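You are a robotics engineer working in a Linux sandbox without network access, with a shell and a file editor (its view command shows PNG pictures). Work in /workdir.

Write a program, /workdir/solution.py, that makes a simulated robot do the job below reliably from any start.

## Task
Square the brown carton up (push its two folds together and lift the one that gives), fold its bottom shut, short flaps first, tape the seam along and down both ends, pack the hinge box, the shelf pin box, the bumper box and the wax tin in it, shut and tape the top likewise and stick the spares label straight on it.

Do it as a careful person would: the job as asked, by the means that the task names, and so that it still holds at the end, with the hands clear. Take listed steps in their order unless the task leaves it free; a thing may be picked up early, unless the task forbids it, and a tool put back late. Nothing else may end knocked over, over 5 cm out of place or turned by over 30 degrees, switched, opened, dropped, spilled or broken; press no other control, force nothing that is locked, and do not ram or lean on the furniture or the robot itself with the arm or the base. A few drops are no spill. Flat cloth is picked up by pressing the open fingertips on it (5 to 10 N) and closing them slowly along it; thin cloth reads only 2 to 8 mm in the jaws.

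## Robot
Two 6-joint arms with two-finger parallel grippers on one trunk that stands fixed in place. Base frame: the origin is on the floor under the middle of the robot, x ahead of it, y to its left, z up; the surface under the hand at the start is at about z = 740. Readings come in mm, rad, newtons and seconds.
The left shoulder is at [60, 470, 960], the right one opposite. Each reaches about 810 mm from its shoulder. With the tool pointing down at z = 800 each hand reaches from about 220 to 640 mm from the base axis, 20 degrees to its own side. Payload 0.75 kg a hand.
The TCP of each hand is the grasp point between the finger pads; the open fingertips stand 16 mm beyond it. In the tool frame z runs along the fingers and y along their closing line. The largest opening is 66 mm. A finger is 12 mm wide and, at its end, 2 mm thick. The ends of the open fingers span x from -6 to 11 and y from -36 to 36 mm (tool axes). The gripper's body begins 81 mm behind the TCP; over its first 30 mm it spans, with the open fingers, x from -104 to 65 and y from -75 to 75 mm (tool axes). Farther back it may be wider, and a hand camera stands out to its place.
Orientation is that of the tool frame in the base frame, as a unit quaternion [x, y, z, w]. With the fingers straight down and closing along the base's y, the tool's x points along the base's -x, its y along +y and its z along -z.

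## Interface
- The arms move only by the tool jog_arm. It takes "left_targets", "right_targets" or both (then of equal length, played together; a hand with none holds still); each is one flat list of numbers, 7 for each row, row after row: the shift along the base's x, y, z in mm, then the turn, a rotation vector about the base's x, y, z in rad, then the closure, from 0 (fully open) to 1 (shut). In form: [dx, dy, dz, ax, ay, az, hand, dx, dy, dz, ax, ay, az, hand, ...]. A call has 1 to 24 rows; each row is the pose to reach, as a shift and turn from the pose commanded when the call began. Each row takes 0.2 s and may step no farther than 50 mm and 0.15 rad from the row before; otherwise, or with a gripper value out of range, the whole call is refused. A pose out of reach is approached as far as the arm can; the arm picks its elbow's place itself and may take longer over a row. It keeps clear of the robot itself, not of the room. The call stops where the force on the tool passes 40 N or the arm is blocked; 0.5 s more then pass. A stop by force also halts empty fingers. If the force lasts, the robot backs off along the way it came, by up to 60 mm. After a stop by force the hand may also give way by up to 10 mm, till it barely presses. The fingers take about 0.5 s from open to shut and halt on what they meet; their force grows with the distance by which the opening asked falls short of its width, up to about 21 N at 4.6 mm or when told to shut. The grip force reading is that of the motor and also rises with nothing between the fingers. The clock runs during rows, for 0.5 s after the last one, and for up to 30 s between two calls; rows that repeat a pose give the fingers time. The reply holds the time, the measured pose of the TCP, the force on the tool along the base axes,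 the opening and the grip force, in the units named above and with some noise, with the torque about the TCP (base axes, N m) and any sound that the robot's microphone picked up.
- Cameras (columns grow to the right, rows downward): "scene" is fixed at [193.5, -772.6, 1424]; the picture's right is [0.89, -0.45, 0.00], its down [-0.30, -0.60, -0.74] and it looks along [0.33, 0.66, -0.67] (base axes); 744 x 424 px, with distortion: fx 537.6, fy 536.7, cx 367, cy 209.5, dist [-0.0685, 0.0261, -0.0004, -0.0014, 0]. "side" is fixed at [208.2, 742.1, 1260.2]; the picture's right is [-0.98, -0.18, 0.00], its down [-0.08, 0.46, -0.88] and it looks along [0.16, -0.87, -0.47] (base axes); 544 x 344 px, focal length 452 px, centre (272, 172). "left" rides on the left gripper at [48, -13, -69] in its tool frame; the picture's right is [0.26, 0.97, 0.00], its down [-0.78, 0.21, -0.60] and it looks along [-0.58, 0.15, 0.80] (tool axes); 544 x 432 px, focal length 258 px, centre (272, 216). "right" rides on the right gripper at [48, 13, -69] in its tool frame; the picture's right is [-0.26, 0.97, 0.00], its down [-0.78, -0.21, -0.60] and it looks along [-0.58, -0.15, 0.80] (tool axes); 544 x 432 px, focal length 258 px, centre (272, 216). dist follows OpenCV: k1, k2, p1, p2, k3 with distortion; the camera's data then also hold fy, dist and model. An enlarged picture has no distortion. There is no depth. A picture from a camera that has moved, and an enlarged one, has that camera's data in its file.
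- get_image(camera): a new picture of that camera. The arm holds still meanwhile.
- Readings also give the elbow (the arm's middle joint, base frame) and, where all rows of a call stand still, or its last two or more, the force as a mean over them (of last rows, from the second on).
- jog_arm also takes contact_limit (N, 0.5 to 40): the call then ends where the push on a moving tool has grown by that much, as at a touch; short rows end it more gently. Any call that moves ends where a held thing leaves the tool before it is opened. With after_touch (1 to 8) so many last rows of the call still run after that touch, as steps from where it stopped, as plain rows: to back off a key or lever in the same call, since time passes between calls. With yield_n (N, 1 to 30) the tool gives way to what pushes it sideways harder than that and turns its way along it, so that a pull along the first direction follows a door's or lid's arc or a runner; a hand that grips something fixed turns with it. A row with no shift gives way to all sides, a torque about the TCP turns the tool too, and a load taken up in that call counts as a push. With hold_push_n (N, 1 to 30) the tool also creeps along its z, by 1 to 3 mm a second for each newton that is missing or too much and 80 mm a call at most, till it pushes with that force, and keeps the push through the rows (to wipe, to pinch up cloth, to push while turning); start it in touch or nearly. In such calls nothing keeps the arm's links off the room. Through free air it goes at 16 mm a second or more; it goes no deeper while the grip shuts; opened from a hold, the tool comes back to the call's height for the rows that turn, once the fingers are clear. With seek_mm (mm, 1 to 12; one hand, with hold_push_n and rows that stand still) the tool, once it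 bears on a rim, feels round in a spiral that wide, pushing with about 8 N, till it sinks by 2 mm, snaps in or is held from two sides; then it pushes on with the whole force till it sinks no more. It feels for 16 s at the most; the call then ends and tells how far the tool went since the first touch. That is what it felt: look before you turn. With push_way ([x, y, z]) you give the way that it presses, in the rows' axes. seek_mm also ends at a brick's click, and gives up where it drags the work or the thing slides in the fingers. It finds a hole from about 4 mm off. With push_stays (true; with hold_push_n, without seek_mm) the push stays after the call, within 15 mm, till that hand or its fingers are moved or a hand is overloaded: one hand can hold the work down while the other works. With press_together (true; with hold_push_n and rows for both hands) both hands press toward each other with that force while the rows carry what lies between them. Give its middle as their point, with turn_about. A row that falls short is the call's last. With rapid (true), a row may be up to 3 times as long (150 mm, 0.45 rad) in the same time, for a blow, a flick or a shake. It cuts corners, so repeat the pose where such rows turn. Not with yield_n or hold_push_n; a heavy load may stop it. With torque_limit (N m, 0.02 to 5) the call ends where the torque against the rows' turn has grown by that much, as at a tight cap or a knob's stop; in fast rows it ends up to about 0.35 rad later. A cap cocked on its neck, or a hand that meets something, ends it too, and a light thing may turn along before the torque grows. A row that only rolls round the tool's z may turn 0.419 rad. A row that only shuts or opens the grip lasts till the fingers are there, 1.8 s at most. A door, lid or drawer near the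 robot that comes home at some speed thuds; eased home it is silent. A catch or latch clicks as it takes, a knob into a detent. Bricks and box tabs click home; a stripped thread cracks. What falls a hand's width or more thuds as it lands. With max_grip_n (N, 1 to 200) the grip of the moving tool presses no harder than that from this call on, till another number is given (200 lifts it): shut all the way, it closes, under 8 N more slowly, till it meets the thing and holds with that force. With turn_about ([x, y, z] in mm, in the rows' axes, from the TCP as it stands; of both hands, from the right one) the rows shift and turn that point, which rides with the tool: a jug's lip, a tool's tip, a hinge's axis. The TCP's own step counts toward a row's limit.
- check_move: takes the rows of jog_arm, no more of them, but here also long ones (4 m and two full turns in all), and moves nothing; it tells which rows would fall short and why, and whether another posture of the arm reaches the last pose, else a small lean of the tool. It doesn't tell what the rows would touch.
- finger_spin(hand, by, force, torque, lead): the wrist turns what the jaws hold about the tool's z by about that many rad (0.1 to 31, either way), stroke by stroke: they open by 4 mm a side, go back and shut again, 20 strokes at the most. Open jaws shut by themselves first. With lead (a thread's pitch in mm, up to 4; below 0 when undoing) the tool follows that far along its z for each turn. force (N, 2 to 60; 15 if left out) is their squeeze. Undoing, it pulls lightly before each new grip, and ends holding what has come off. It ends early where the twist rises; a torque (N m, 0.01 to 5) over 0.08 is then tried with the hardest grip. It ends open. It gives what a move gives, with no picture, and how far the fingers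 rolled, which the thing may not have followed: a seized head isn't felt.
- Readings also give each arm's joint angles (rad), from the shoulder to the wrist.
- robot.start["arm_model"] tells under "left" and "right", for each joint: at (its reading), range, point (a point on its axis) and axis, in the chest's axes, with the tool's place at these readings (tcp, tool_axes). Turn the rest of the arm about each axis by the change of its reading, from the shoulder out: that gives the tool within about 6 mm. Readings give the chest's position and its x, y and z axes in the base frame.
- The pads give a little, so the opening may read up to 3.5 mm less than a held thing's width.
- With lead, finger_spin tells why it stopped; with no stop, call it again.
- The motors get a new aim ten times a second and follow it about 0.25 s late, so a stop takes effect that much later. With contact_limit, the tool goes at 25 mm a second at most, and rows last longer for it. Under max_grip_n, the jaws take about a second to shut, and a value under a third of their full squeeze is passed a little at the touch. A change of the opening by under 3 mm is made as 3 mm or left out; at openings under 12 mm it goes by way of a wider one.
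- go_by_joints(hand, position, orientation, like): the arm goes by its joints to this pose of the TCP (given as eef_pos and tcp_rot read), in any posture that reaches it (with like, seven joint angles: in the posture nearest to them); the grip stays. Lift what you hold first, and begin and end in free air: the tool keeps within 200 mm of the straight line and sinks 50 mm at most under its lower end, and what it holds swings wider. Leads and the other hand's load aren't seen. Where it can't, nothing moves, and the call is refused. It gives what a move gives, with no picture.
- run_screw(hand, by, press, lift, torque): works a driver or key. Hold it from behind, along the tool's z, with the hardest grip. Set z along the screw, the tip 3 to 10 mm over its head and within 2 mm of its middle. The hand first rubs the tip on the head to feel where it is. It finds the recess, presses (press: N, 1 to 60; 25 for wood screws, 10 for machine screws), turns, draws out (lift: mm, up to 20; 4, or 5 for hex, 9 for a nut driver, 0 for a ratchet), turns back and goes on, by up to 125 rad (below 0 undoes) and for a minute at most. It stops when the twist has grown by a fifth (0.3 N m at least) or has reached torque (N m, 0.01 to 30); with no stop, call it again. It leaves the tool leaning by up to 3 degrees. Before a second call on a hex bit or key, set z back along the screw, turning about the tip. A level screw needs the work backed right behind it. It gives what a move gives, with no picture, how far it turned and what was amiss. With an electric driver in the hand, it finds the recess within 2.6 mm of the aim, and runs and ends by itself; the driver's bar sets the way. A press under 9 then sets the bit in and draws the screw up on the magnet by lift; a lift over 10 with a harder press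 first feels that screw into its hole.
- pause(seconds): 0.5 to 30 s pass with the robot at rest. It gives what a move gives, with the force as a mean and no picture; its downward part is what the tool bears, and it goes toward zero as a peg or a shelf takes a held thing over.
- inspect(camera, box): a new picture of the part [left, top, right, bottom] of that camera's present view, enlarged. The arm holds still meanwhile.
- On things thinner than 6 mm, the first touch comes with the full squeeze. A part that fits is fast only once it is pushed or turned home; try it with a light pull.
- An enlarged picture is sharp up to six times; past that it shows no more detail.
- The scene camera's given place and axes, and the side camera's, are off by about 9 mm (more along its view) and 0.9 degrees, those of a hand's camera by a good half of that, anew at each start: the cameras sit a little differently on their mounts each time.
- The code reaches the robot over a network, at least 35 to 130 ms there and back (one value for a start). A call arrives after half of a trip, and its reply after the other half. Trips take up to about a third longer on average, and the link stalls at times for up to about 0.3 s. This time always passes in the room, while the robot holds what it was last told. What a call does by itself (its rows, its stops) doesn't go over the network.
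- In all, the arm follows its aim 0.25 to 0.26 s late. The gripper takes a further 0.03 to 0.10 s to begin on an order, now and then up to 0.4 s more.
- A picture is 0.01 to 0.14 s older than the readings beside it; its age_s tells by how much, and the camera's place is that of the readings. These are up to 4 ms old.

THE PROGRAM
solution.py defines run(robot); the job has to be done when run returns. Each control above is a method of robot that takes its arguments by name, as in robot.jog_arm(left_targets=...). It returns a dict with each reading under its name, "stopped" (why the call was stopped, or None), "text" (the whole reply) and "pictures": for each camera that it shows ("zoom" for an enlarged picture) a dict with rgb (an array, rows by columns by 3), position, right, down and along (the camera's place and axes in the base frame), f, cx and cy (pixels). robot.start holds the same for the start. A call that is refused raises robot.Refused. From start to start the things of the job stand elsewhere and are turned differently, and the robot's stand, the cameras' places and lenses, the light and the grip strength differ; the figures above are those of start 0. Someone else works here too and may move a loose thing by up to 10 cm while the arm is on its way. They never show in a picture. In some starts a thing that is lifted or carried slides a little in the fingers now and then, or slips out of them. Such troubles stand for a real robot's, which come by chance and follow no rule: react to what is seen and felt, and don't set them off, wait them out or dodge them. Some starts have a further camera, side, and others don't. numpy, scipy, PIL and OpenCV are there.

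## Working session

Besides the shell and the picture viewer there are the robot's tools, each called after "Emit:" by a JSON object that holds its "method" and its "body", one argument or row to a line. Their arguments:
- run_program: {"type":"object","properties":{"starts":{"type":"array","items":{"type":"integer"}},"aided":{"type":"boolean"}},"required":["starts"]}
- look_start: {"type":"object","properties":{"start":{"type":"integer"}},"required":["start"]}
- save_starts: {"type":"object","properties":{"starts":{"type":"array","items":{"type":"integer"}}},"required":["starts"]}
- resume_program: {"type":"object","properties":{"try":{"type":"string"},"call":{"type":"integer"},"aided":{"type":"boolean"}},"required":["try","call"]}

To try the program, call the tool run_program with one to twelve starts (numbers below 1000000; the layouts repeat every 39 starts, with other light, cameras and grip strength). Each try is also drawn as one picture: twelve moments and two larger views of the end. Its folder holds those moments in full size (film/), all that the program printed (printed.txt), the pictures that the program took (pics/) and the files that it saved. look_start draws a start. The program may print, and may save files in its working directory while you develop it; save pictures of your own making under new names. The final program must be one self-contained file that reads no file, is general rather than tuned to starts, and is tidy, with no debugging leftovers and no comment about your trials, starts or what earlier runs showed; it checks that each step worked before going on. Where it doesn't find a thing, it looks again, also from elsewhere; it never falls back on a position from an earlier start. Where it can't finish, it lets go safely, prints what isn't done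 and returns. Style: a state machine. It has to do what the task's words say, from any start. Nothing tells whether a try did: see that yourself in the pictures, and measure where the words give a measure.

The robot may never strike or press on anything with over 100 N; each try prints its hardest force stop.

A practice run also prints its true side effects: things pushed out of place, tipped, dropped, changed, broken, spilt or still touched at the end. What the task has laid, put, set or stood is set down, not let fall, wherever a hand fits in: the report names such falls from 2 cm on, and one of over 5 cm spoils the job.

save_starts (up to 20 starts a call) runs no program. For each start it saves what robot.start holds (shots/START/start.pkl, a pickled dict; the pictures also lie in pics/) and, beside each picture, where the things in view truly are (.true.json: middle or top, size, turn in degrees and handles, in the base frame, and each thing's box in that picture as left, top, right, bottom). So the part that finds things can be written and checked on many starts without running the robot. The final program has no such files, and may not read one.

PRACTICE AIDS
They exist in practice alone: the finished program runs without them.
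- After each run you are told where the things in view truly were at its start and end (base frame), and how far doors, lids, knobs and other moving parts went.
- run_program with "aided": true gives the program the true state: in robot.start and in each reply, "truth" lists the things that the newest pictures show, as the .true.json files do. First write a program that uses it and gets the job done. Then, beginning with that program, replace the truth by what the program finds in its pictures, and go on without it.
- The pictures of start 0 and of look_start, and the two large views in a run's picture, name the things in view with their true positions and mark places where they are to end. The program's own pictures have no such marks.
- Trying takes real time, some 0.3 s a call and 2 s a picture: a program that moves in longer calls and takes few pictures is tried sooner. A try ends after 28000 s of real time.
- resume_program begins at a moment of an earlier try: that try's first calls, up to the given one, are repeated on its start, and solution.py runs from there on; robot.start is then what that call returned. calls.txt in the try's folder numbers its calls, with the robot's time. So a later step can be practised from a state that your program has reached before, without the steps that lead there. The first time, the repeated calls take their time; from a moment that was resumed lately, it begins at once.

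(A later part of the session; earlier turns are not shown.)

```bash
cd /workdir && cat src/a_core.py && cat dev.py
```

```text
import cv2
import numpy as np
from scipy.spatial.transform import Rotation

LEFT, RIGHT = "left", "right"
HANDS = (LEFT, RIGHT)
SIDE = {LEFT: 1, RIGHT: -1}
TABLE = 740.0


class Failure(Exception):
    """A step did not work and cannot be mended."""


# ------------------------------------------------------------------ geometry

def vec(*values):
    return np.array(values, float)


EX, EY, EZ = np.eye(3)
ZERO = np.zeros(3)
DOWN = np.diag([-1.0, 1.0, -1.0])


def unit(v):
    return np.asarray(v, float) / np.linalg.norm(v)


def turn(rotvec):
    return cv2.Rodrigues(np.asarray(rotvec, float))[0]


def turn_of(matrix):
    return Rotation.from_matrix(matrix).as_rotvec()


def rx(degrees):
    return turn(EX * np.radians(degrees))


def ry(degrees):
    return turn(EY * np.radians(degrees))


def rz(degrees):
    return turn(EZ * np.radians(degrees))


def frame(z, y):
    """Axes with this z and a y as near as can be to the given one."""
    z = unit(z)
    y = unit(y - z * np.dot(y, z))
    return np.column_stack([np.cross(y, z), y, z])


def heading(v):
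    return np.degrees(np.arctan2(v[1], v[0]))


def wrap(angle, period=2 * np.pi):
    return (angle + period / 2) % period - period / 2


def blend(a, b, k):
    """The pose at the share k of the way from pose a to pose b."""
    return a[0] + k * (b[0] - a[0]), turn(k * turn_of(b[1] @ a[1].T)) @ a[1]


def apart(a, b):
    """Distance and angle between two poses."""
    return np.linalg.norm(a[0] - b[0]), np.arccos(np.clip((np.trace(a[1].T @ b[1]) - 1) / 2, -1, 1))


# ---------------------------------------------------------------------- arms

class Arm:
    """Kinematics, calibration and servo model of one arm.

    Joint vectors are motor readings. The robot's rows refer to the nominal
    chain; `pose` and `solve` refer to the calibrated one."""

    UPPER, FORE, HAND = np.hypot(60, 300), 300.0, 199.7
    LIMITS = np.array([[-3.05, -1.81, 0.55, -3.05, -1.83, -3.05], [3.05, 1.22, 3.0, 3.05, 2.19, 3.05]])
    STIFFNESS = vec(65, 400, 400, 70, 120, 50)
    SAG = vec(0, 0.0023, 0.0023, 0.013, 0.009, 0.006)
    STICTION = vec(0.004, 0.009, 0.007, 0.004, 0.002, 0.004)
    TOOL = np.array([[0.0, 0, 1], [0, 1, 0], [-1, 0, 0]])

    def __init__(self, hand):
        self.hand = hand
        self.sense = -SIDE[hand]
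        self.shoulder = vec(60, 470 * SIDE[hand], 960)
        self.errors = np.zeros(18)  # joint offsets, base shift and tilt, camera shift and tilt
        self.q = self.command = self.goal = None
        self.slip = np.zeros(6)
        self.grip = 0.0
        self.load = ZERO

    @property
    def aim(self):
        return self.pose(self.goal)

    def chain(self, q):
        """Nominal TCP, tool axes, and each joint's point and axis."""
        s = self.sense
        points, axes, at, R = [], [], self.shoulder, np.eye(3)
        links = ((s * EZ, q[0], ZERO), (EY, q[1], vec(60, 0, 300)), (EY, q[2] - np.pi / 2, self.FORE * EX),
                 (s * EX, q[3], ZERO), (EY, q[4], ZERO), (s * EX, q[5], self.HAND * EX))
        for axis, angle, link in links:
            points.append(at)
            axes.append(R @ axis)
            R = R @ turn(axis * angle)
            at = at + R @ link
        return at, R @ self.TOOL, np.array(points), np.array(axes)

    def pose(self, q=None, errors=None):
        e = self.errors if errors is None else errors
        p, R = self.chain((self.q if q is None else q) + e[:6])[:2]
        tilt = turn(e[9:12])
        return self.shoulder + e[6:9] + tilt @ (p - self.shoulder), tilt @ R

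    def solutions(self, p, R):
        """The two wrist postures for a pose; none if it is out of reach."""
        tilt = turn(self.errors[9:12])
        R = tilt.T @ R
        w = tilt.T @ (p - self.shoulder - self.errors[6:9]) - R[:, 2] * self.HAND
        cos_elbow = (w @ w - self.UPPER ** 2 - self.FORE ** 2) / (2 * self.UPPER * self.FORE)
        if abs(cos_elbow) > 1:
            return []
        elbow, bend, waist = np.arccos(cos_elbow), np.arctan2(60, 300), np.arctan2(w[1], w[0])
        lift = (np.arctan2(np.hypot(w[0], w[1]), w[2]) - bend
                - np.arctan2(self.FORE * np.sin(elbow), self.UPPER + self.FORE * np.cos(elbow)))
        M = (turn(EZ * waist) @ turn(EY * (lift + elbow + bend - np.pi / 2))).T @ R @ self.TOOL.T
        s = self.sense
        return [wrap(vec(s * waist, lift, elbow + bend, s * np.arctan2(k * M[1, 0], -k * M[2, 0]),
                         k * np.arccos(np.clip(M[0, 0], -1, 1)), s * np.arctan2(k * M[0, 1], k * M[0, 2]))
                     - self.errors[:6]) for k in (1, -1)]

    def track(self, poses, q):
        """Joint angles along poses, going on from q without a jump; None if out of reach."""
        out = []
        for p, R in poses:
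            options = [q + wrap(s - q) for s in self.solutions(p, R)]
            if not options:
                return None
            q = min(options, key=lambda s: np.abs(s - q).sum())
            out.append(q)
        return np.array(out)

    def margin(self, Q):
        """How far a joint track stays from the joint limits and from the straight wrist."""
        if Q is None:
            return -9.0
        Q = np.atleast_2d(Q)
        return min((Q - self.LIMITS[0]).min(), (self.LIMITS[1] - Q).min(), np.abs(Q[:, 4]).min() - 0.1)

    def plan(self, poses):
        """The best margin along poses, and the joint track that has it."""
        tracks = [self.track(poses, q) for q in self.solutions(*poses[0])] or [None]
        best = max(tracks, key=self.margin)
        return self.margin(best), best

    def jacobian(self, q):
        p, _, points, axes = self.chain(q)
        return np.cross(axes, p - points).T / 1000

    def lead(self, q, force=ZERO):
        """How far the command must run ahead of q against gravity and friction, and to exert a force."""
        p, R, points, axes = self.chain(q)
        elbow, wrist = points[2], points[3]
        masses = ((0.8, (self.shoulder + elbow) / 2, 2), (0.9, (elbow + wrist) / 2, 3), (0.3, wrist, 3),
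                  (0.75, p + R @ vec(-15, 0, -110), 6))
        weight = sum(9.81e-3 * m * np.cross(axes, c - points)[:, 2] * (np.arange(6) < n) for m, c, n in masses)
        push = np.cross(axes, p - points) @ (force + self.load) / 1000
        return self.SAG * weight + self.STICTION * self.slip + push / self.STIFFNESS


class Rig:
    """The robot in the calibrated frame."""

    def __init__(self, robot):
        self.robot = robot
        self.arms = {h: Arm(h) for h in HANDS}
        self.reply = None
        self.read(robot.start)
        for arm in self.arms.values():
            self.rebase(arm)

    def read(self, reply):
        if "left_joint angles" not in reply:
            return reply
        self.reply = reply
        for h, arm in self.arms.items():
            arm.q = np.delete(np.array(reply[h + "_joint angles"], float), 2)
        return reply

    @staticmethod
    def rebase(arm):
        """The hand is free: what it was told follows from where it is."""
        arm.command = arm.q + arm.lead(arm.q)
        arm.goal = arm.q

    def pose(self, hand):
        return self.arms[hand].pose()

    def force(self, hand):
        return np.array(self.reply[hand + "_wrist_force"], float)

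    def opening(self, hand):
        return self.reply[hand + "_opening"]

    def play(self, commands, **options):
        """Send joint commands, equally many for each hand; returns why the robot stopped, if it did."""
        poses = {h: [self.arms[h].chain(q)[:2] for q in [self.arms[h].command, *Q]] for h, Q in commands.items()}
        limit = 2.9 if options.get("rapid") else 0.97
        rows = {h: [] for h in commands}
        for i in range(len(next(iter(commands.values())))):
            gaps = [apart(P[i], P[i + 1]) for P in poses.values()]
            n = max(1, int(np.ceil(max(max(d / 50, a / 0.15) for d, a in gaps) / limit)))
            for h, P in poses.items():
                rows[h] += [blend(P[i], P[i + 1], k / n) for k in range(1, n + 1)]
        origin = {h: P[0] for h, P in poses.items()}
        for first in range(0, len(next(iter(rows.values()))), 24):
            targets = {}
            for h, P in rows.items():
                p0, R0 = origin[h]
                part = P[first:first + 24]
                targets[h + "_targets"] = [float(x) for p, R in part
                                           for x in (*(p - p0), *turn_of(R @ R0.T), self.arms[h].grip)]
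                origin[h] = part[-1]
            stopped = self.read(self.robot.jog_arm(**targets, **options))["stopped"]
            if stopped:
                for h in commands:
                    self.arms[h].command = self.arms[h].goal = self.arms[h].q
                return stopped
        for h, Q in commands.items():
            self.arms[h].command = Q[-1]
        return None

    def follow(self, tracks, forces=None, free=True, rest=1, **options):
        """Run joint tracks. forces: what each hand is to exert, one vector or one for each point of its track."""
        commands = {}
        for h, Q in tracks.items():
            arm = self.arms[h]
            F = np.broadcast_to((forces or {}).get(h, ZERO), (len(Q), 3))
            last, out = arm.goal if forces and h in forces else arm.q, []
            for q, f in zip(Q, F):
                arm.slip, last = np.clip(arm.slip + (q - last) / 0.002, -1, 1), q
                out.append(q + arm.lead(q, f))
            commands[h] = out + out[-1:] * rest
        stopped = self.play(commands, **options)
        for h, Q in tracks.items():
            if not stopped:
                if free and not forces:
                    self.rebase(self.arms[h])
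                self.arms[h].goal = Q[-1]
        return stopped

    def move(self, ways, step=35.0, forces=None, **options):
        """Move in straight lines through waypoints (pose lists of equal length), the hands in step.

        forces: for each hand one vector, or one for the start and one for each waypoint."""
        ways = {h: [self.arms[h].aim, *way] for h, way in ways.items()}
        shares = []
        for i in range(len(next(iter(ways.values()))) - 1):
            gaps = [apart(way[i], way[i + 1]) for way in ways.values()]
            n = max(1, int(np.ceil(max(max(d / step, a / min(0.13, step / 150)) for d, a in gaps))))
            shares += [(i, k / n) for k in range(1, n + 1)]
        tracks, pushes = {}, {}
        for h, way in ways.items():
            arm = self.arms[h]
            tracks[h] = arm.track([blend(way[i], way[i + 1], k) for i, k in shares], arm.q)
            if tracks[h] is None or (tracks[h] < arm.LIMITS[0] - 0.02).any() or (tracks[h] > arm.LIMITS[1] + 0.02).any():
                raise Failure(f"the {h} arm cannot reach {np.round(way[-1][0])}")
            if forces and h in forces:
                F = np.broadcast_to(forces[h], (len(way), 3))
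                pushes[h] = np.array([F[i] + k * (F[i + 1] - F[i]) for i, k in shares])
        return self.follow(tracks, pushes, **options)

    def place(self, goals, within=2.0, tries=2, **options):
        """Bring free hands to poses and correct what is left."""
        for _ in range(tries + 1):
            stopped = self.move({h: [goal] for h, goal in goals.items()}, **options)
            gaps = {h: apart(self.pose(h), goal) for h, goal in goals.items()}
            goals = {h: goal for h, goal in goals.items() if gaps[h][0] > within or gaps[h][1] > within / 100}
            if stopped or not goals:
                return stopped
        return None

    def sweep(self, goals):
        """Go by the joints, which is for free air only; a straight wrist is passed in one quick row."""
        for _ in range(3):
            for h, goal in goals.items():
                arm = self.arms[h]
                if arm.q[4] * goal[4] < 0:
                    near = arm.q + (goal - arm.q) * arm.q[4] / (arm.q[4] - goal[4])
                    near[4] = 0.21 * np.sign(arm.q[4])
                    self.interpolate({h: near})
                    self.follow({h: [arm.q - 0.42 * np.sign(arm.q[4]) * np.eye(6)[4]]}, rapid=True)
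            if self.interpolate(goals):
                raise Failure("an arm was stopped on its way")
            goals = {h: q for h, q in goals.items() if np.abs(self.arms[h].q - q).max() > 0.25}
            if not goals:
                return
        raise Failure("an arm did not get to its posture")

    def interpolate(self, goals):
        n = 1
        while True:
            tracks = {h: np.linspace(self.arms[h].q, q, n + 1) for h, q in goals.items()}
            poses = [[self.arms[h].chain(q)[:2] for q in Q] for h, Q in tracks.items()]
            worst = max(max(d / 42, a / 0.135) for P in poses for d, a in map(apart, P, P[1:]))
            worst = max(worst, max(np.abs(Q[1] - Q[0]).max() for Q in tracks.values()) / 0.2)
            if worst <= 1:
                return self.follow({h: Q[1:] for h, Q in tracks.items()})
            n = max(n + 1, int(n * worst))

    def grip(self, closures, **options):
        for h, closure in closures.items():
            self.arms[h].grip = closure
        return self.play({h: [self.arms[h].command] * 2 for h in closures}, **options)
import pickle,time
np.set_printoptions(precision=1,suppress=True,linewidth=220)
L,Rt=LEFT,RIGHT
DRY=False; LOG=[]
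def V(*a): return vec(*a)
class Dev(Rig):
    def __init__(s,robot,grips=(0,0),start=0):
        s.truth={}
        super().__init__(robot)
        if start is not None:
            for h,e in pickle.load(open('/workdir/cal/%d.pkl'%start,'rb')).items(): s.arms[h].errors=e
        for h,g in zip(HANDS,grips): s.arms[h].grip=g; s.rebase(s.arms[h])
    def read(s,r):
        if 'truth' in r:
            s.fresh={t['name'] for t in r['truth']}; s.truth.update({t['name']:t for t in r['truth']})
        if r.get('stopped'): print('STOP',r['stopped'][:110])
        for l in r.get('text','').split('\n'):
            if l.startswith('heard'): print('   ',l)
        if 'left_joint angles' in r and not DRY: LOG.append({**{k:v for k,v in r.items() if k!='pictures'},'truth':list(s.truth.values()),'cmd':{h:(a.command,a.slip,a.load) for h,a in getattr(s,'arms',{}).items()},'sent':getattr(s,'sent',None)}); pickle.dump(LOG,open('log.pkl','wb'))
        return super().read(r)
    def play(s,commands,**o):
        s.sent={h:Q[-1] for h,Q in commands.items()}; r=super().play(commands,**o); s.sent=None; return r
    def pic(s,c): return s.read(s.robot.get_image(camera=c))['pictures'][c]
    def zoom(s,c,box): return s.read(s.robot.inspect(camera=c,box=[int(b) for b in box]))['pictures']['zoom']
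    def part(s,n): return s.truth.get('brown carton '+n)
    def state(s,which=''):
        o=[]
        for n,t in sorted(s.truth.items()):
            if n not in s.fresh: continue
            if n=='brown carton': o.append('C%s y%.0f t%.0f'%([int(x) for x in t['centre']],t['yaw'],t['tilt']))
            elif n.startswith('brown carton') and 'now' in t and (n.endswith('left wall') or abs(t['now'])>1.5 and 'flap' in n or n.endswith('right wall') and 'brown carton left wall' not in s.fresh): o.append(''.join(w[0] if w!='bottom' else 'B' for w in n.split()[2:])+f"={t['now']:.0f}")
        return ' '.join(o)
    def pr(s,tag='',hs=HANDS,extra=''):
        print(tag,*['%s%s F%s'%(h[0],(s.pose(h)[0]).round().astype(int).tolist(),s.force(h).round().astype(int).tolist()) for h in hs],s.state(),extra)
    def walls(s):
        l,r=V(*s.part('left wall')['centre']),V(*s.part('right wall')['centre'])
        if l[1]<r[1]: l,r=r,l
        return (l+r)/2,rz(heading(l-r)-90)
def lean(back,beta):
    z=-(np.cos(np.radians(beta))*EZ+np.sin(np.radians(beta))*back); return frame(z,np.cross(-EZ,back))
def gunR(th,yaw=0): return rz(yaw)@rx(-th)@np.column_stack([-EZ,-EY,-EX])
ROLLER=V(141.5,-50.5,0)
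def gunstate(b):
    t=b.truth.get('red tape gun')
    if t is None or 'red tape gun' not in b.fresh: return 'gun?'
    p,R=b.pose(Rt); d=R.T@(V(*t['centre'])-p)
    return 'gun%s y%.0f t%.0f in tool %s piv %.1f'%(t['centre'],t['yaw'],t['tilt'],d.round(),np.degrees(np.arctan2(d[2],-d[0])))
FL=rz(180)@DOWN
def gunhold(b):
    "gun frame in the tool frame, from the truth"
    t=b.truth['red tape gun']; p,R=b.pose(Rt); F=FL.T
    d=R.T@(V(*t['centre'])-p); g=np.degrees(np.arctan2(d[2],d[0]))
    best=min(np.arange(-60,120,.25),key=lambda a:abs(np.degrees(np.arccos((R@F@ry(a))[2,2]))-t['tilt'])+.2*abs(a-g))
    return d,F@ry(best),best
def gunpose(hold,roller,Rg):
    d,M=hold[:2]; R=Rg@M.T
    return roller-R@(d+M@ROLLER),R
def roller(b,hold):
    p,R=b.pose(Rt); return p+R@(hold[0]+hold[1]@ROLLER)
```

```bash
cd /workdir && cat sfm.py ba.py fit.py; cat runs/080_start0/solution.py | sed -n '/^SEQ/,$p'; cat lr.sh mont.py
```

```text
from lib0 import *
import sys
from scipy.optimize import least_squares
from scipy.sparse import lil_matrix
D=pickle.load(open('runs/040_start0/cal.pkl','rb'))
# finger masks from darkness statistics
M={}
for h in SG:
    g=np.stack([cv2.cvtColor(d[4]['rgb'],cv2.COLOR_RGB2GRAY) for d in D if d[0]==h]); m=(np.median(g,0)<45).astype(np.uint8)
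    M[h]=cv2.dilate(cv2.morphologyEx(m,cv2.MORPH_OPEN,np.ones((3,3))),np.ones((13,13)))==0
cv2.imwrite('v/m.png',np.hstack([M[L],M[Rt]])*255)
sift=cv2.SIFT_create(contrastThreshold=.015)
def Rc(c): return np.stack([c['right'],c['down'],c['along']],1)
F=[]
for h,q,p,R,c in D:
    g=cv2.cvtColor(c['rgb'],cv2.COLOR_RGB2GRAY); U=[];E=[]
    k,e=sift.detectAndCompute(g,M[h].astype(np.uint8)); U.append(np.array([x.pt for x in k])); E.append(e)
    s=1.3; X,Y=np.meshgrid(np.arange(220,800,1/s),np.arange(350,-560,-1/s))
    P=np.stack([X.ravel(),Y.ravel(),np.full(X.size,755.)],1); u=(proj(c,P)-.5).astype(np.float32); d=P-c['position']; z=d@c['along']
    u[(z<50)|(np.linalg.norm(d,axis=1)>550)]=-99
    mx,my=u[:,0].reshape(X.shape),u[:,1].reshape(X.shape)
    o=cv2.remap(g,mx,my,cv2.INTER_CUBIC); m=cv2.erode(cv2.remap(M[h].astype(np.uint8),mx,my,cv2.INTER_NEAREST),np.ones((9,9)))
    k,e=sift.detectAndCompute(o,m)
    if k:
        pt=np.array([x.pt for x in k])-.25; U.append(proj(c,np.column_stack([220+pt[:,0]/s,350-pt[:,1]/s,np.full(len(pt),755.)]))); E.append(e)
    U[0]=U[0]+.25
    U=np.vstack(U); E=np.vstack(E); E=np.sqrt(E/E.sum(1,keepdims=True))
    F.append((U,E.astype(np.float32)))
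print([len(f[0]) for f in F])
def rays(c,u): return np.column_stack([(u[:,0]-c['cx'])/c['f'],(u[:,1]-c['cy'])/c['f'],np.ones(len(u))])
pairs=[]
for i in range(len(D)):
    for j in range(i):
        S=F[i][1]@F[j][1].T; a=S.argmax(1); top=np.partition(S,-2,1)[:,-2:]; d1,d2=np.sqrt(np.maximum(2-2*top[:,1],0)),np.sqrt(np.maximum(2-2*top[:,0],0))
        k=np.nonzero((d1<.8*d2)&(S.argmax(0)[a]==np.arange(len(a))))[0]; a=a[k]
        if len(k)<12: continue
        ci,cj=D[i][4],D[j][4]; ri,rj=rays(ci,F[i][0][k]),rays(cj,F[j][0][a])
        Em,inl=cv2.findEssentialMat(ri[:,:2].copy(),rj[:,:2].copy(),np.eye(3),cv2.RANSAC,.999,1.2/258)
        if inl is None or inl.sum()<14: continue
        inl=inl.ravel()>0; pairs.append((i,j,k[inl],a[inl]))
print(len(pairs),sum(len(p[2]) for p in pairs))
pickle.dump((F,pairs),open('v/sfm.pkl','wb'))
n=np.zeros(len(D),int)
for i,j,k,a in pairs: n[i]+=len(k); n[j]+=len(k)
print(n)
from lib0 import *
import scipy.sparse as sp
from scipy.sparse.csgraph import connected_components
D=pickle.load(open('runs/040_start0/cal.pkl','rb')); F,pairs=pickle.load(open('v/sfm.pkl','rb')); N=len(D)
def Rc(c): return np.stack([c['right'],c['down'],c['along']],1)
def rays(c,u): return np.column_stack([(u[:,0]-c['cx'])/c['f'],(u[:,1]-c['cy'])/c['f'],np.ones(len(u))])
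C0=np.array([d[4]['position'] for d in D]); R0=np.array([Rot.from_matrix(Rc(d[4])).as_matrix() for d in D])
I=np.concatenate([[i]*len(k) for i,j,k,a in pairs]);J=np.concatenate([[j]*len(k) for i,j,k,a in pairs])
K=np.concatenate([p[2] for p in pairs]);A=np.concatenate([p[3] for p in pairs])
RY_=[rays(d[4],f[0]) for d,f in zip(D,F)]; off=np.cumsum([0]+[len(r) for r in RY_]); RA=np.vstack(RY_); RA/=np.linalg.norm(RA,axis=1)[:,None]
gi,gj=off[I]+K,off[J]+A
C,R=C0.copy(),R0.copy()
def epi(Ci,Ri,Cj,Rj):
    a=np.einsum('nij,nj->ni',Ri,RA[gi]); b=np.einsum('nij,nj->ni',Rj,RA[gj]); t=Cj-Ci
    return np.einsum('ni,ni->n',np.cross(a,b),t)/np.sqrt((np.cross(t,a)**2).sum(1)+(np.cross(t,b)**2).sum(1)+1e-6)*258
for s in [20]*3+[10]*3+[5]*3+[2]*4+[1]*4:
    r=epi(C[I],R[I],C[J],R[J]); cols=[]
    for side_ in (0,1):
        for k in range(6):
            d=np.zeros(6); d[k]=1e-4; dR=rotm(d[3:]/100)
            cols.append(((epi(C[I]+d[:3],dR@R[I],C[J],R[J]) if side_==0 else epi(C[I],R[I],C[J]+d[:3],dR@R[J]))-r)/1e-4)
    Jm=sp.csr_matrix((np.array(cols).T.ravel(),(np.repeat(np.arange(len(r)),12),np.column_stack([I[:,None]*6+np.arange(6),J[:,None]*6+np.arange(6)]).ravel())),shape=(len(r),6*N))
    w=1/(1+(r/s)**2)**2/s**2; x0=np.column_stack([C-C0,Rot.from_matrix(R@R0.transpose(0,2,1)).as_rotvec()*100]).ravel(); pw=np.tile([1/15**2]*3+[1/5**2]*3,N)*3
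    dx=-np.linalg.solve((Jm.T@sp.diags(w)@Jm).toarray()+np.diag(pw),Jm.T@(w*r)+pw*x0).reshape(N,6)
    C+=dx[:,:3]; R=Rot.from_rotvec(dx[:,3:]/100).as_matrix()@R
print('med',np.median(np.abs(r)),(np.abs(r)<1).mean())
ok=np.abs(r)<1.2
n,lab=connected_components(sp.coo_matrix((np.ones(ok.sum()),(gi[ok],gj[ok])),shape=(len(RA),)*2),directed=False)
cnt=np.bincount(lab); g=np.nonzero(cnt[lab]>=3)[0]; _,pt=np.unique(lab[g],return_inverse=True); cam=np.searchsorted(off,g,'right')-1; uv=RA[g,:2]/RA[g,2:]
d=np.einsum('nij,nj->ni',R[cam],RA[g]); Pm=np.eye(3)-d[:,:,None]*d[:,None,:]; M=pt.max()+1
H=np.zeros((M,3,3)); bb=np.zeros((M,3)); np.add.at(H,pt,Pm); np.add.at(bb,pt,np.einsum('nij,nj->ni',Pm,C[cam])); X=np.linalg.solve(H+1e-6*np.eye(3),bb[...,None])[...,0]
def skew(v): Z=np.zeros(len(v)); return np.stack([np.stack([Z,-v[:,2],v[:,1]],1),np.stack([v[:,2],Z,-v[:,0]],1),np.stack([-v[:,1],v[:,0],Z],1)],1)
for s in [3,3,2,2,1,1,1,.7,.7,.7,.7,.7]:
    d=X[pt]-C[cam]; x=np.einsum('nji,nj->ni',R[cam],d); z=np.maximum(x[:,2],20); r=(x[:,:2]/z[:,None]-uv)*258
    Jx=np.zeros((len(g),2,3)); Jx[:,0,0]=Jx[:,1,1]=258/z; Jx[:,:,2]=-258*x[:,:2]/z[:,None]**2; Jp=Jx@R[cam].transpose(0,2,1); Jc=np.concatenate([-Jp,Jp@skew(d)/100],2)
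    w=1/(1+(r**2).sum(1)/s**2)**2/.3**2*(x[:,2]>20); rows=np.arange(2*len(g)).reshape(-1,2,1)
    A_=sp.csr_matrix((Jc.ravel(),(np.broadcast_to(rows,Jc.shape).ravel(),np.broadcast_to(cam[:,None,None]*6+np.arange(6),Jc.shape).ravel())),shape=(2*len(g),6*N))
    B_=sp.csr_matrix((Jp.ravel(),(np.broadcast_to(rows,Jp.shape).ravel(),np.broadcast_to(pt[:,None,None]*3+np.arange(3),Jp.shape).ravel())),shape=(2*len(g),3*M))
    W=sp.diags(np.repeat(w,2)); H=np.zeros((M,3,3)); np.add.at(H,pt,w[:,None,None]*Jp.transpose(0,2,1)@Jp); Hi=sp.bsr_matrix((np.linalg.inv(H+1e-3*np.eye(3)),np.arange(M),np.arange(M+1))).tocsr()
    x0=np.column_stack([C-C0,Rot.from_matrix(R@R0.transpose(0,2,1)).as_rotvec()*100]).ravel(); pw=np.tile([1/15**2]*3+[1/5**2]*3,N)
    E=A_.T@W@B_; gc=A_.T@W@r.ravel()+pw*x0; gp=B_.T@W@r.ravel(); S=(A_.T@W@A_-E@Hi@E.T).toarray()+np.diag(pw)
    dx=-np.linalg.solve(S,gc-E@(Hi@gp)); X-=(Hi@(gp+E.T@dx)).reshape(-1,3); dx=dx.reshape(N,6); C+=dx[:,:3]; R=Rot.from_rotvec(dx[:,3:]/100).as_matrix()@R
e=np.linalg.norm(r,axis=1); print('pts',M,'obs',len(g),'med',np.median(e),(e<1).mean())
nn=np.bincount(cam[e<1],minlength=N)
np.set_printoptions(precision=1)
for i in range(N): print(i,D[i][0][0],nn[i],C[i]-C0[i],np.degrees(rotv(R[i]@R0[i].T)))
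pickle.dump((C,R,nn,X,pt,cam,uv,e),open('v/ba.pkl','wb'))
from lib0 import *
from scipy.optimize import least_squares
from lib0 import _rx,_ry,_rz
D=pickle.load(open('runs/040_start0/cal.pkl','rb')); C,R,nn,X,*_=pickle.load(open('v/ba.pkl','rb'))
def Rc(c): return Rot.from_matrix(np.stack([c['right'],c['down'],c['along']],1)).as_matrix()
use=[i for i in range(len(D)) if nn[i]>70]
def tau(h,q):
    def U(q):
        p,Rm,e,w=fk(h,q); return 9.81e-3*(.8*(e[2]+960)/2+.9*(e[2]+w[2])/2+.3*w[2]+.75*(p+Rm@V(-15,0,-110))[2])
    return np.array([(U(q+d*1e-5)-U(q))/1e-5 for d in np.eye(6)])
TAU=[tau(d[0],d[1]) for d in D]
def model(i,x,mode):
    h,q,p,Rt_,c=D[i]; a=x[7:].reshape(2,-1)[int(h==Rt)]; t=TAU[i]
    dq=a[:6]/100
    if 'f' in mode: dq=dq+a[12:18]/100*t/V(1,5,3,.6,.8,.1)
    if 'b' in mode: dq=dq+a[18:24]/100*np.tanh(t/V(1,.3,.2,.05,.05,.02))
    if 's' in mode: dq=dq+a[24:30]/100*q
    if 'h' in mode: dq=dq+a[36:42]/100*np.sin(q)+a[42:48]/100*np.cos(q)
    p0,R0=fk(h,q)[:2]; p1,R1=fk(h,q+dq)[:2]
    if 'B' in mode: Rb=rotm(a[33:36]/100); p1=sh(h)+Rb@(p1-sh(h))+a[30:33]; R1=Rb@R1
    p1=p+p1-p0; R1=R1@R0.T@Rt_
    cp=Rt_.T@(c['position']-p)+a[6:9]; cR=rotm(a[9:12]/100)@Rt_.T@Rc(c)
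    return p1+R1@cp,R1@cR,p1,R1
def res(x,mode):
    G=rotm(x[3:6]/100); o=V(450,0,750); r=[]
    for i in use:
        c,Rm,*_=model(i,x,mode); r+=[*(c-(o+x[:3]+(1+x[6]/100)*G@(C[i]-o))),*(rotv(Rm@(G@R[i]).T)*200)]
    return np.concatenate([r,x/10])
for mode in ('','f','fb','fs','fB','fh','fbsBh'):
    s=least_squares(res,np.zeros(7+2*48),args=(mode,),max_nfev=8); r=s.fun[:6*len(use)].reshape(-1,6)
    print(repr(mode),'rms mm',np.sqrt((r[:,:3]**2).mean()).round(2),'deg',np.degrees(np.sqrt((r[:,3:]**2).mean())/200).round(2),'G',s.x[:7])
    for a in s.x[7:].reshape(2,-1): print('   ',*[a[k:k+6] for k in range(0,48,6) if np.abs(a[k:k+6]).max()>0])
SEQ={'left': [[0.75, 0.19, 1.22, 0.4, 1.49, 0.61], [-0.1, 0.23, 2.28, 1.41, 1.31, -0.13], [0.34, 0.32, 1.9, 1.64, 0.67, 1.56], [1.36, -0.31, 2.4, -0.98, 0.89, 0.16], [1.35, 0.79, 0.96, -0.97, 0.92, 2.54], [1.0, 0.91, 0.7, -0.27, 0.77, 1.64], [1.32, 0.79, 0.99, -0.76, 1.37, 0.74], [0.8, 0.68, 0.88, -0.1, 1.52, -0.93], [1.6, 0.86, 0.84, -1.1, 1.68, -2.26], [0.53, 0.13, 1.25, 0.3, 1.77, 0.52]], 'right': [[0.34, -0.04, 1.48, 0.4, 1.7, 0.28], [-0.42, 0.42, 1.91, 1.5, 1.22, 1.64], [0.16, -0.16, 2.52, 1.86, 0.82, 0.3], [0.66, -0.15, 2.5, 1.8, 0.48, -0.72], [0.64, 0.06, 2.13, 0.64, 0.36, -1.66], [1.14, 0.82, 0.76, -0.55, 1.58, 0.76], [1.31, 0.86, 0.92, -1.05, 1.89, -0.25], [1.28, 0.84, 0.9, -1.21, 1.63, -2.04], [1.03, 0.83, 0.79, -0.67, 1.3, -2.56], [-0.06, -0.06, 1.47, 0.05, 1.88, -0.06]]}

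def run(robot):
    b=Dev(robot,start=None); D=[]
    PARK=V(0,-.1,1.5,0,1.75,0)
    b.sweep({h:PARK for h in HANDS})
    for h in HANDS:
        for q in SEQ[h]:
            b.sweep({h:V(*q)}); c=b.pic(h); D.append((h,b.arms[h].q.copy(),c))
        b.sweep({h:PARK})
    pickle.dump((D,list(b.truth.values()),robot.start),open('cal.pkl','wb'))
#!/bin/bash
# montage of the pictures of the last run: lr.sh cols scale [glob]
d=$(ls -d runs/* | sort -V | tail -1)
python3 mont.py v/a.png ${1:-3} ${2:-1} $(ls $d/pics/${3:-*}.png | grep -v '/000_')
echo $d
import sys
from PIL import Image, ImageDraw
def mont(files,out,cols,scale=1.0,labels=None):
    ims=[Image.open(f).convert('RGB') for f in files]
    ims=[i.resize((int(i.width*scale),int(i.height*scale)),Image.LANCZOS) for i in ims]
    w=max(i.width for i in ims);h=max(i.height for i in ims)
    rows=(len(ims)+cols-1)//cols
    M=Image.new('RGB',(w*cols,h*rows))
    d=ImageDraw.Draw(M)
    for k,i in enumerate(ims):
        M.paste(i,((k%cols)*w,(k//cols)*h))
        t=labels[k] if labels else files[k][-28:]
        d.rectangle([(k%cols)*w,(k//cols)*h,(k%cols)*w+7*len(t),(k//cols)*h+12],fill=(0,0,0))
        d.text(((k%cols)*w+2,(k//cols)*h),t,fill=(255,255,0))
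    M.save(out)
if __name__=='__main__':
    mont(sys.argv[4:],sys.argv[1],int(sys.argv[2]),float(sys.argv[3]))
```

```bash
cd /workdir && for n in 027 028 043 046 047 048 063 064; do echo "#### $n"; sed -n '/^def run/,$p' runs/${n}_start0/solution.py; done
```

```text
#### 027
def run(robot):
    b=Bot(robot)
    c=b.th('brown carton'); Y=RZ(c['yaw']+90); O=V(*c['centre'][:2],740)
    W=lambda *p:O+Y@V(*p)
    R={L:Y@RX(-30)@RZ(90)@DOWN,Rt:Y@RX(30)@RZ(-90)@DOWN}
    T={L:W(0,130,2)-R[L]@V(7,0,16),Rt:W(0,-300,2)-R[Rt]@V(7,0,16)}
    both(b,{h:(T[h]+V(0,0,100),R[h]) for h in R},.2)
    both(b,{h:(T[h]+V(0,0,16),R[h]) for h in R},fix=1)
    P={}
    for h in R: touch(b,h,V(0,0,-1),40); P[h]=V(*T[h][:2],b.p(h)[2]+1)
    P[L]+=Y@V(0,-8,0)
    def step(dF,dR=V(0,0,0),dFl=None):
        d={}
        for h,s in ((L,-1),(Rt,1)):
            e=P[h]-b.p(h)
            if h==Rt: e=Y@(Y.T@e*V(1,0,1))+dR; P[h]=P[h]+dR
            dp,dw=comp(h,b.q(h),Y@(V(0,s*dF,0) if (h==Rt or dFl is None) else dFl))
            if h==L and dFl is not None: e[2]=0
            d[h]=(dp+0.8*e,dw+0.8*rotv(R[h]@b.R(h).T))
        r=nudge(b,d,2,2); brief(b)
    step(0,Y@V(0,14,0)); step(5); step(0,V(0,0,18),V(0,0,-10))
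    F=5
    while wall(b)<4 and F<24: step(3,dFl=V(0,-2,0)); F+=3
    print('F',F)
    # arc
    p0=b.p(Rt); k0=V(7+.16*10,0,6); C0=p0+R[Rt]@k0
    th0=np.radians(7); B=C0+Y@V(0,172*np.cos(th0),-172*np.sin(th0))
    def pose(th):
        t=np.radians(th); s=np.interp(th,[25,80],[10,20]); tilt=np.interp(th,[25,85,135],[30,-20,-28])
        Rr=Y@RX(tilt)@RZ(-90)@DOWN; Fd=np.interp(th,[7,20,35],[F,10,4])
        p=B+Y@V(0,-172*np.cos(t),172*np.sin(t))-Rr@V(7+.16*s,0,16-s)
        dp,dw=comp(Rt,ik(Rt,p,Rr,b.q(Rt)),Y@V(0,Fd,0))
        return p+dp,rotm(dw)@Rr
    prev=7; pl=(b.p(L),b.R(L))
    for th in (15,25,35,45,55,65,75,85,95,105,115,125,135,140):
        a,e=pose(prev),pose(th); d={Rt:(e[0]-a[0],rotv(e[1]@a[1].T))}
        if th==25: d[L]=comp(L,b.q(L),Y@V(0,8,4))
        if th==85: d[L]=(Y@V(0,50,30),V(0,0,0))
        if th==95: d[L]=(Y@V(0,60,90),V(0,0,0))
        r=nudge(b,d,2,0); brief(b,th); prev=th
    b.pic('scene')
    for i in range(4): nudge(b,{Rt:(Y@V(0,-40,25),V(0,0,0))},3,0); brief(b,'rel')
#### 028
def run(robot):
    b=Bot(robot,{L:.2,Rt:.2})
    c=b.th('brown carton'); Y=RZ(c['yaw']+90); F=17
    Rr=Y@RX(30)@RZ(-90)@DOWN
    p0=b.p(Rt); k0=V(7+.16*10,0,6); C0=p0+Rr@k0
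    th0=np.radians(7); B=C0+Y@V(0,172*np.cos(th0),-172*np.sin(th0))
    def pose(th):
        t=np.radians(th); s=np.interp(th,[25,80],[10,16]); Fd=np.interp(th,[7,20,35,70,90],[F,13,8,6,10])
        p=B+Y@V(0,-172*np.cos(t),172*np.sin(t))-Rr@V(7+.16*s,0,16-s)
        dp,dw=comp(Rt,ik(Rt,p,Rr,b.q(Rt)),Y@V(0,Fd,0))
        return p+dp,rotm(dw)@Rr
    prev=7
    for th in (15,25,35,45,55,65,75,85,95):
        a,e=pose(prev),pose(th); d={Rt:(e[0]-a[0],rotv(e[1]@a[1].T))}
        if th==35: d[L]=comp(L,b.q(L),Y@V(0,4,4))
        r=nudge(b,d,2,0); brief(b,th); prev=th
    for dy,dz in ((12,-8),(8,-8),(4,-10),(2,-10),(0,-10),(0,-10),(0,-8),(0,-8)):
        nudge(b,{Rt:(Y@V(0,dy,dz),V(0,0,0))},2,0); brief(b,'dn')
    b.pic('scene'); b.pic('side')
    for i in range(5): nudge(b,{Rt:(Y@V(0,-40,15),V(0,0,0))},3,0); brief(b,'rel')
#### 043
def run(robot):
    b=Dev(robot,(.2,.2)); A=b.arms[Rt]
    c,Y=b.walls(); c2=V(375,-100,876); Y2=rz(0)
    G=frame(rz(25)@EX,-EZ); g=V(-115,0,86.5)
    def hold(c,Y,phi,back=0): M=Y@ry(phi); return c+M@(g-back*EX),M@G
    way=[hold(c,Y,0,45),hold(c,Y,0),hold(c+V(-5,5,40),Y,10),hold((c+c2)/2*V(1,1,0)+V(0,0,930),Y,45),hold(c2+V(0,0,35),Y2,80),hold(c2+V(0,0,15),Y2,90),hold(c2,Y2,90),hold(c2,Y2,90,50)]
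    m,Q=A.plan([blend(a,e,k/5) for a,e in zip(way,way[1:]) for k in range(6)]); print(m,Q[0],Q[-1])
    b.move({h:[(b.pose(h)[0]+V(0,SIDE[h]*40,150 if h==L else 30),b.pose(h)[1])] for h in HANDS})
    A.grip=.3
    up=(way[0][0]+V(-10,0,110),way[0][1])
    b.sweep({Rt:A.track([up],Q[0])[0],L:b.arms[L].solutions(V(330,300,1050),DOWN)[0]})
    b.place({Rt:way[0]}); b.pr('pre'); b.place({Rt:way[1]}); b.pr('in')
    b.grip({Rt:1}); b.pr('grip',extra=b.opening(Rt)); A.load=V(0,0,1.2)
    for w in way[2:-1]: b.move({Rt:[w]},step=15); b.pr('',[Rt],extra=b.opening(Rt))
    A.load=ZERO; b.grip({Rt:.5}); b.move({Rt:[way[-1]]}); b.pr('out')
    b.pic('scene'); b.pic('side')
#### 046
def run(robot):
    b=Dev(robot,(.85,.85))
    c,Y=b.walls()
    def fold(h,a,r=50,off=0):
        s=SIDE[h]; t=np.radians(a); beta=np.interp(a,[0,90,140,175],[50,35,18,0 if h==Rt else 15])
        R=Y@rx(-s*beta)@rz(-s*90)@DOWN
        p=c+Y@V(0,s*(122-r*np.sin(t)+(3+off)*np.cos(t)),46+r*np.cos(t)+(3+off)*np.sin(t))
        return p-R@V(10,0,16),R
    def arc(a0,a1,step=15,hs=HANDS):
        n=int(np.ceil(abs(a1-a0)/step)); b.move({h:[fold(h,a) for a in np.linspace(a0,a1,n+1)[1:]] for h in hs},step=12,free=False); b.pr(a1)
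    arc(40,150); b.read(robot.pause(seconds=15)); arc(150,50); b.read(robot.pause(seconds=5)); b.pr('later')
    for i in range(2): arc(50,150); arc(150,50)
    arc(50,160); arc(160,170); arc(170,185); arc(185,50)
#### 047
def run(robot):
    b=Dev(robot,(.85,.85))
    c,Y=b.walls(); N={L:-1,Rt:1}
    def fold(h,a,off=0,dy=0):
        s=SIDE[h]; t=np.radians(a); r=np.interp(a,[0,60,90],[74,70,62]); g=np.radians(np.interp(a,[0,45,90],[28,20,8]))
        R=lean(Y@V(N[h]*np.sin(g),s*np.cos(g),0),55)
        p=c+Y@V(N[h]*(87-r*np.sin(t)+(2+off+5*np.cos(t))*np.cos(t)),dy,50.5+r*np.cos(t)+(2+off)*np.sin(t))
        return p-R@V(np.interp(a,[20,60],[3,10]),0,16),R
    b.move({h:[(b.pose(h)[0]+V(0,SIDE[h]*30,70),b.pose(h)[1])] for h in HANDS})
    G={}
    for h in HANDS:
        m,Q=b.arms[h].plan([fold(h,a) for a in range(0,100,10)]); print(h,m,Q[0],Q[-1],fold(h,0)[1][:,0])
        p,R=fold(h,0,off=15,dy=SIDE[h]*20); G[h]=b.arms[h].track([(p+V(0,0,70),R)],Q[0])[0]
    b.sweep(G); b.place({h:fold(h,0,off=12) for h in HANDS}); b.pr('at')
    def arc(a0,a1,step=15):
        n=int(np.ceil(abs(a1-a0)/step)); b.move({h:[fold(h,a) for a in np.linspace(a0,a1,n+1)[1:]] for h in HANDS},step=12,free=False); b.pr(a1)
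    for a in range(0,90,15): arc(a,a+15)
    b.pic('scene'); b.pic('side'); b.pic(L); b.pic(Rt)
#### 048
def run(robot):
    b=Dev(robot,(.85,.85))
    c,Y=b.walls()
    def tip(h,x,y,z,g=0):
        R=lean(Y@V(np.sin(np.radians(g)),SIDE[h]*np.cos(np.radians(g)),0),55)
        return c+Y@V(x,y,z)-R@V(10,0,16),R
    b.move({L:[tip(L,-25,40,54)],Rt:[tip(Rt,30,-30,49)]},step=12,free=False); b.pr('apart')
    b.arms[L].grip=0
    b.move({L:[tip(L,0,60,54)]},step=8,free=False); b.pr('open')
    b.move({L:[tip(L,0,70,50)]},step=8,free=False); b.pr('down')
    b.move({Rt:[tip(Rt,30,-80,130)]}); b.pr('off')
    print(b.truth.get('red tape gun'))
    b.pic('scene'); b.pic('side')
#### 063
def run(robot):
    b=Dev(robot,(0,.85)); A=b.arms[Rt]
    c=V(357,-111,928.5); Y=rz(0)
    G=rz(10); H=V(474,-529,769)+G@V(-52,-17,0); T=G@FL
    A.grip=0
    b.move({Rt:[(b.pose(Rt)[0]+V(0,-60,30),b.pose(Rt)[1])]})
    b.sweep({Rt:A.solutions(H+V(0,0,180),T)[0]}); print(A.q)
    b.place({Rt:(H+V(0,0,60),T)}); b.place({Rt:(H+V(0,0,-3),T)})
    b.grip({Rt:1}); b.pr('grip',[Rt],b.opening(Rt)); A.load=V(0,0,3)
    b.pic(Rt); b.pic(L)
    b.move({Rt:[(H+G@V(20,0,120),T),(H+G@V(20,0,240),T)]},step=20)
    P=V(400,-480,1120)
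    b.move({Rt:[(P,T)]}); print(gunhold(b)[0::2]); b.pic(Rt)
    b.move({Rt:[(P,rz(a)@FL) for a in (70,130,180)]}); Hd=gunhold(b); print(Hd[0::2])
    if DRY: Hd=(V(33,-18,58),FL.T@ry(60),60)
    b.place({Rt:gunpose(Hd,c+V(0,-150,40),gunR(-10))}); print(gunhold(b)[0::2],A.q)
    b.pic(Rt); b.pic(L); b.pic('scene')
#### 064
def run(robot):
    b=Dev(robot,(.2,.5))
    c,Y=b.walls()
    def fold(h,a,r=50,off=0):
        s=SIDE[h]; t=np.radians(a); beta=np.interp(a,[0,90,140],[50,35,22])
        R=Y@rx(-s*beta)@rz(-s*90)@DOWN
        p=c+Y@V(0,s*(122-r*np.sin(t)+(3+off)*np.cos(t)),46+r*np.cos(t)+(3+off)*np.sin(t))
        return p-R@V(np.interp(a,[20,60],[-6,10]),0,16),R
    b.move({Rt:[(b.pose(Rt)[0]+V(0,-30,30),b.pose(Rt)[1])]})
    G={}
    for h in HANDS:
        m,Q=b.arms[h].plan([fold(h,a) for a in range(-20,150,10)]); b.arms[h].grip=.85
        p,R=fold(h,0,off=40); G[h]=b.arms[h].track([(p+V(0,0,80),R)],Q[0])[0]
    b.sweep(G); b.place({h:fold(h,0,off=12) for h in HANDS}); b.pr('at')
    def arc(a0,a1,step=15):
        n=int(np.ceil(abs(a1-a0)/step)); b.move({h:[fold(h,a) for a in np.linspace(a0,a1,n+1)[1:]] for h in HANDS},step=12,free=False); b.pr(a1,[])
    def wait(t): b.read(robot.pause(seconds=t)); b.pr('w%d'%t,[])
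    arc(0,133); arc(133,45)
    for t in (10,20,30):
        arc(45,133); wait(t); arc(133,45)
    arc(45,133); wait(30); wait(30); arc(133,45); wait(30)
```

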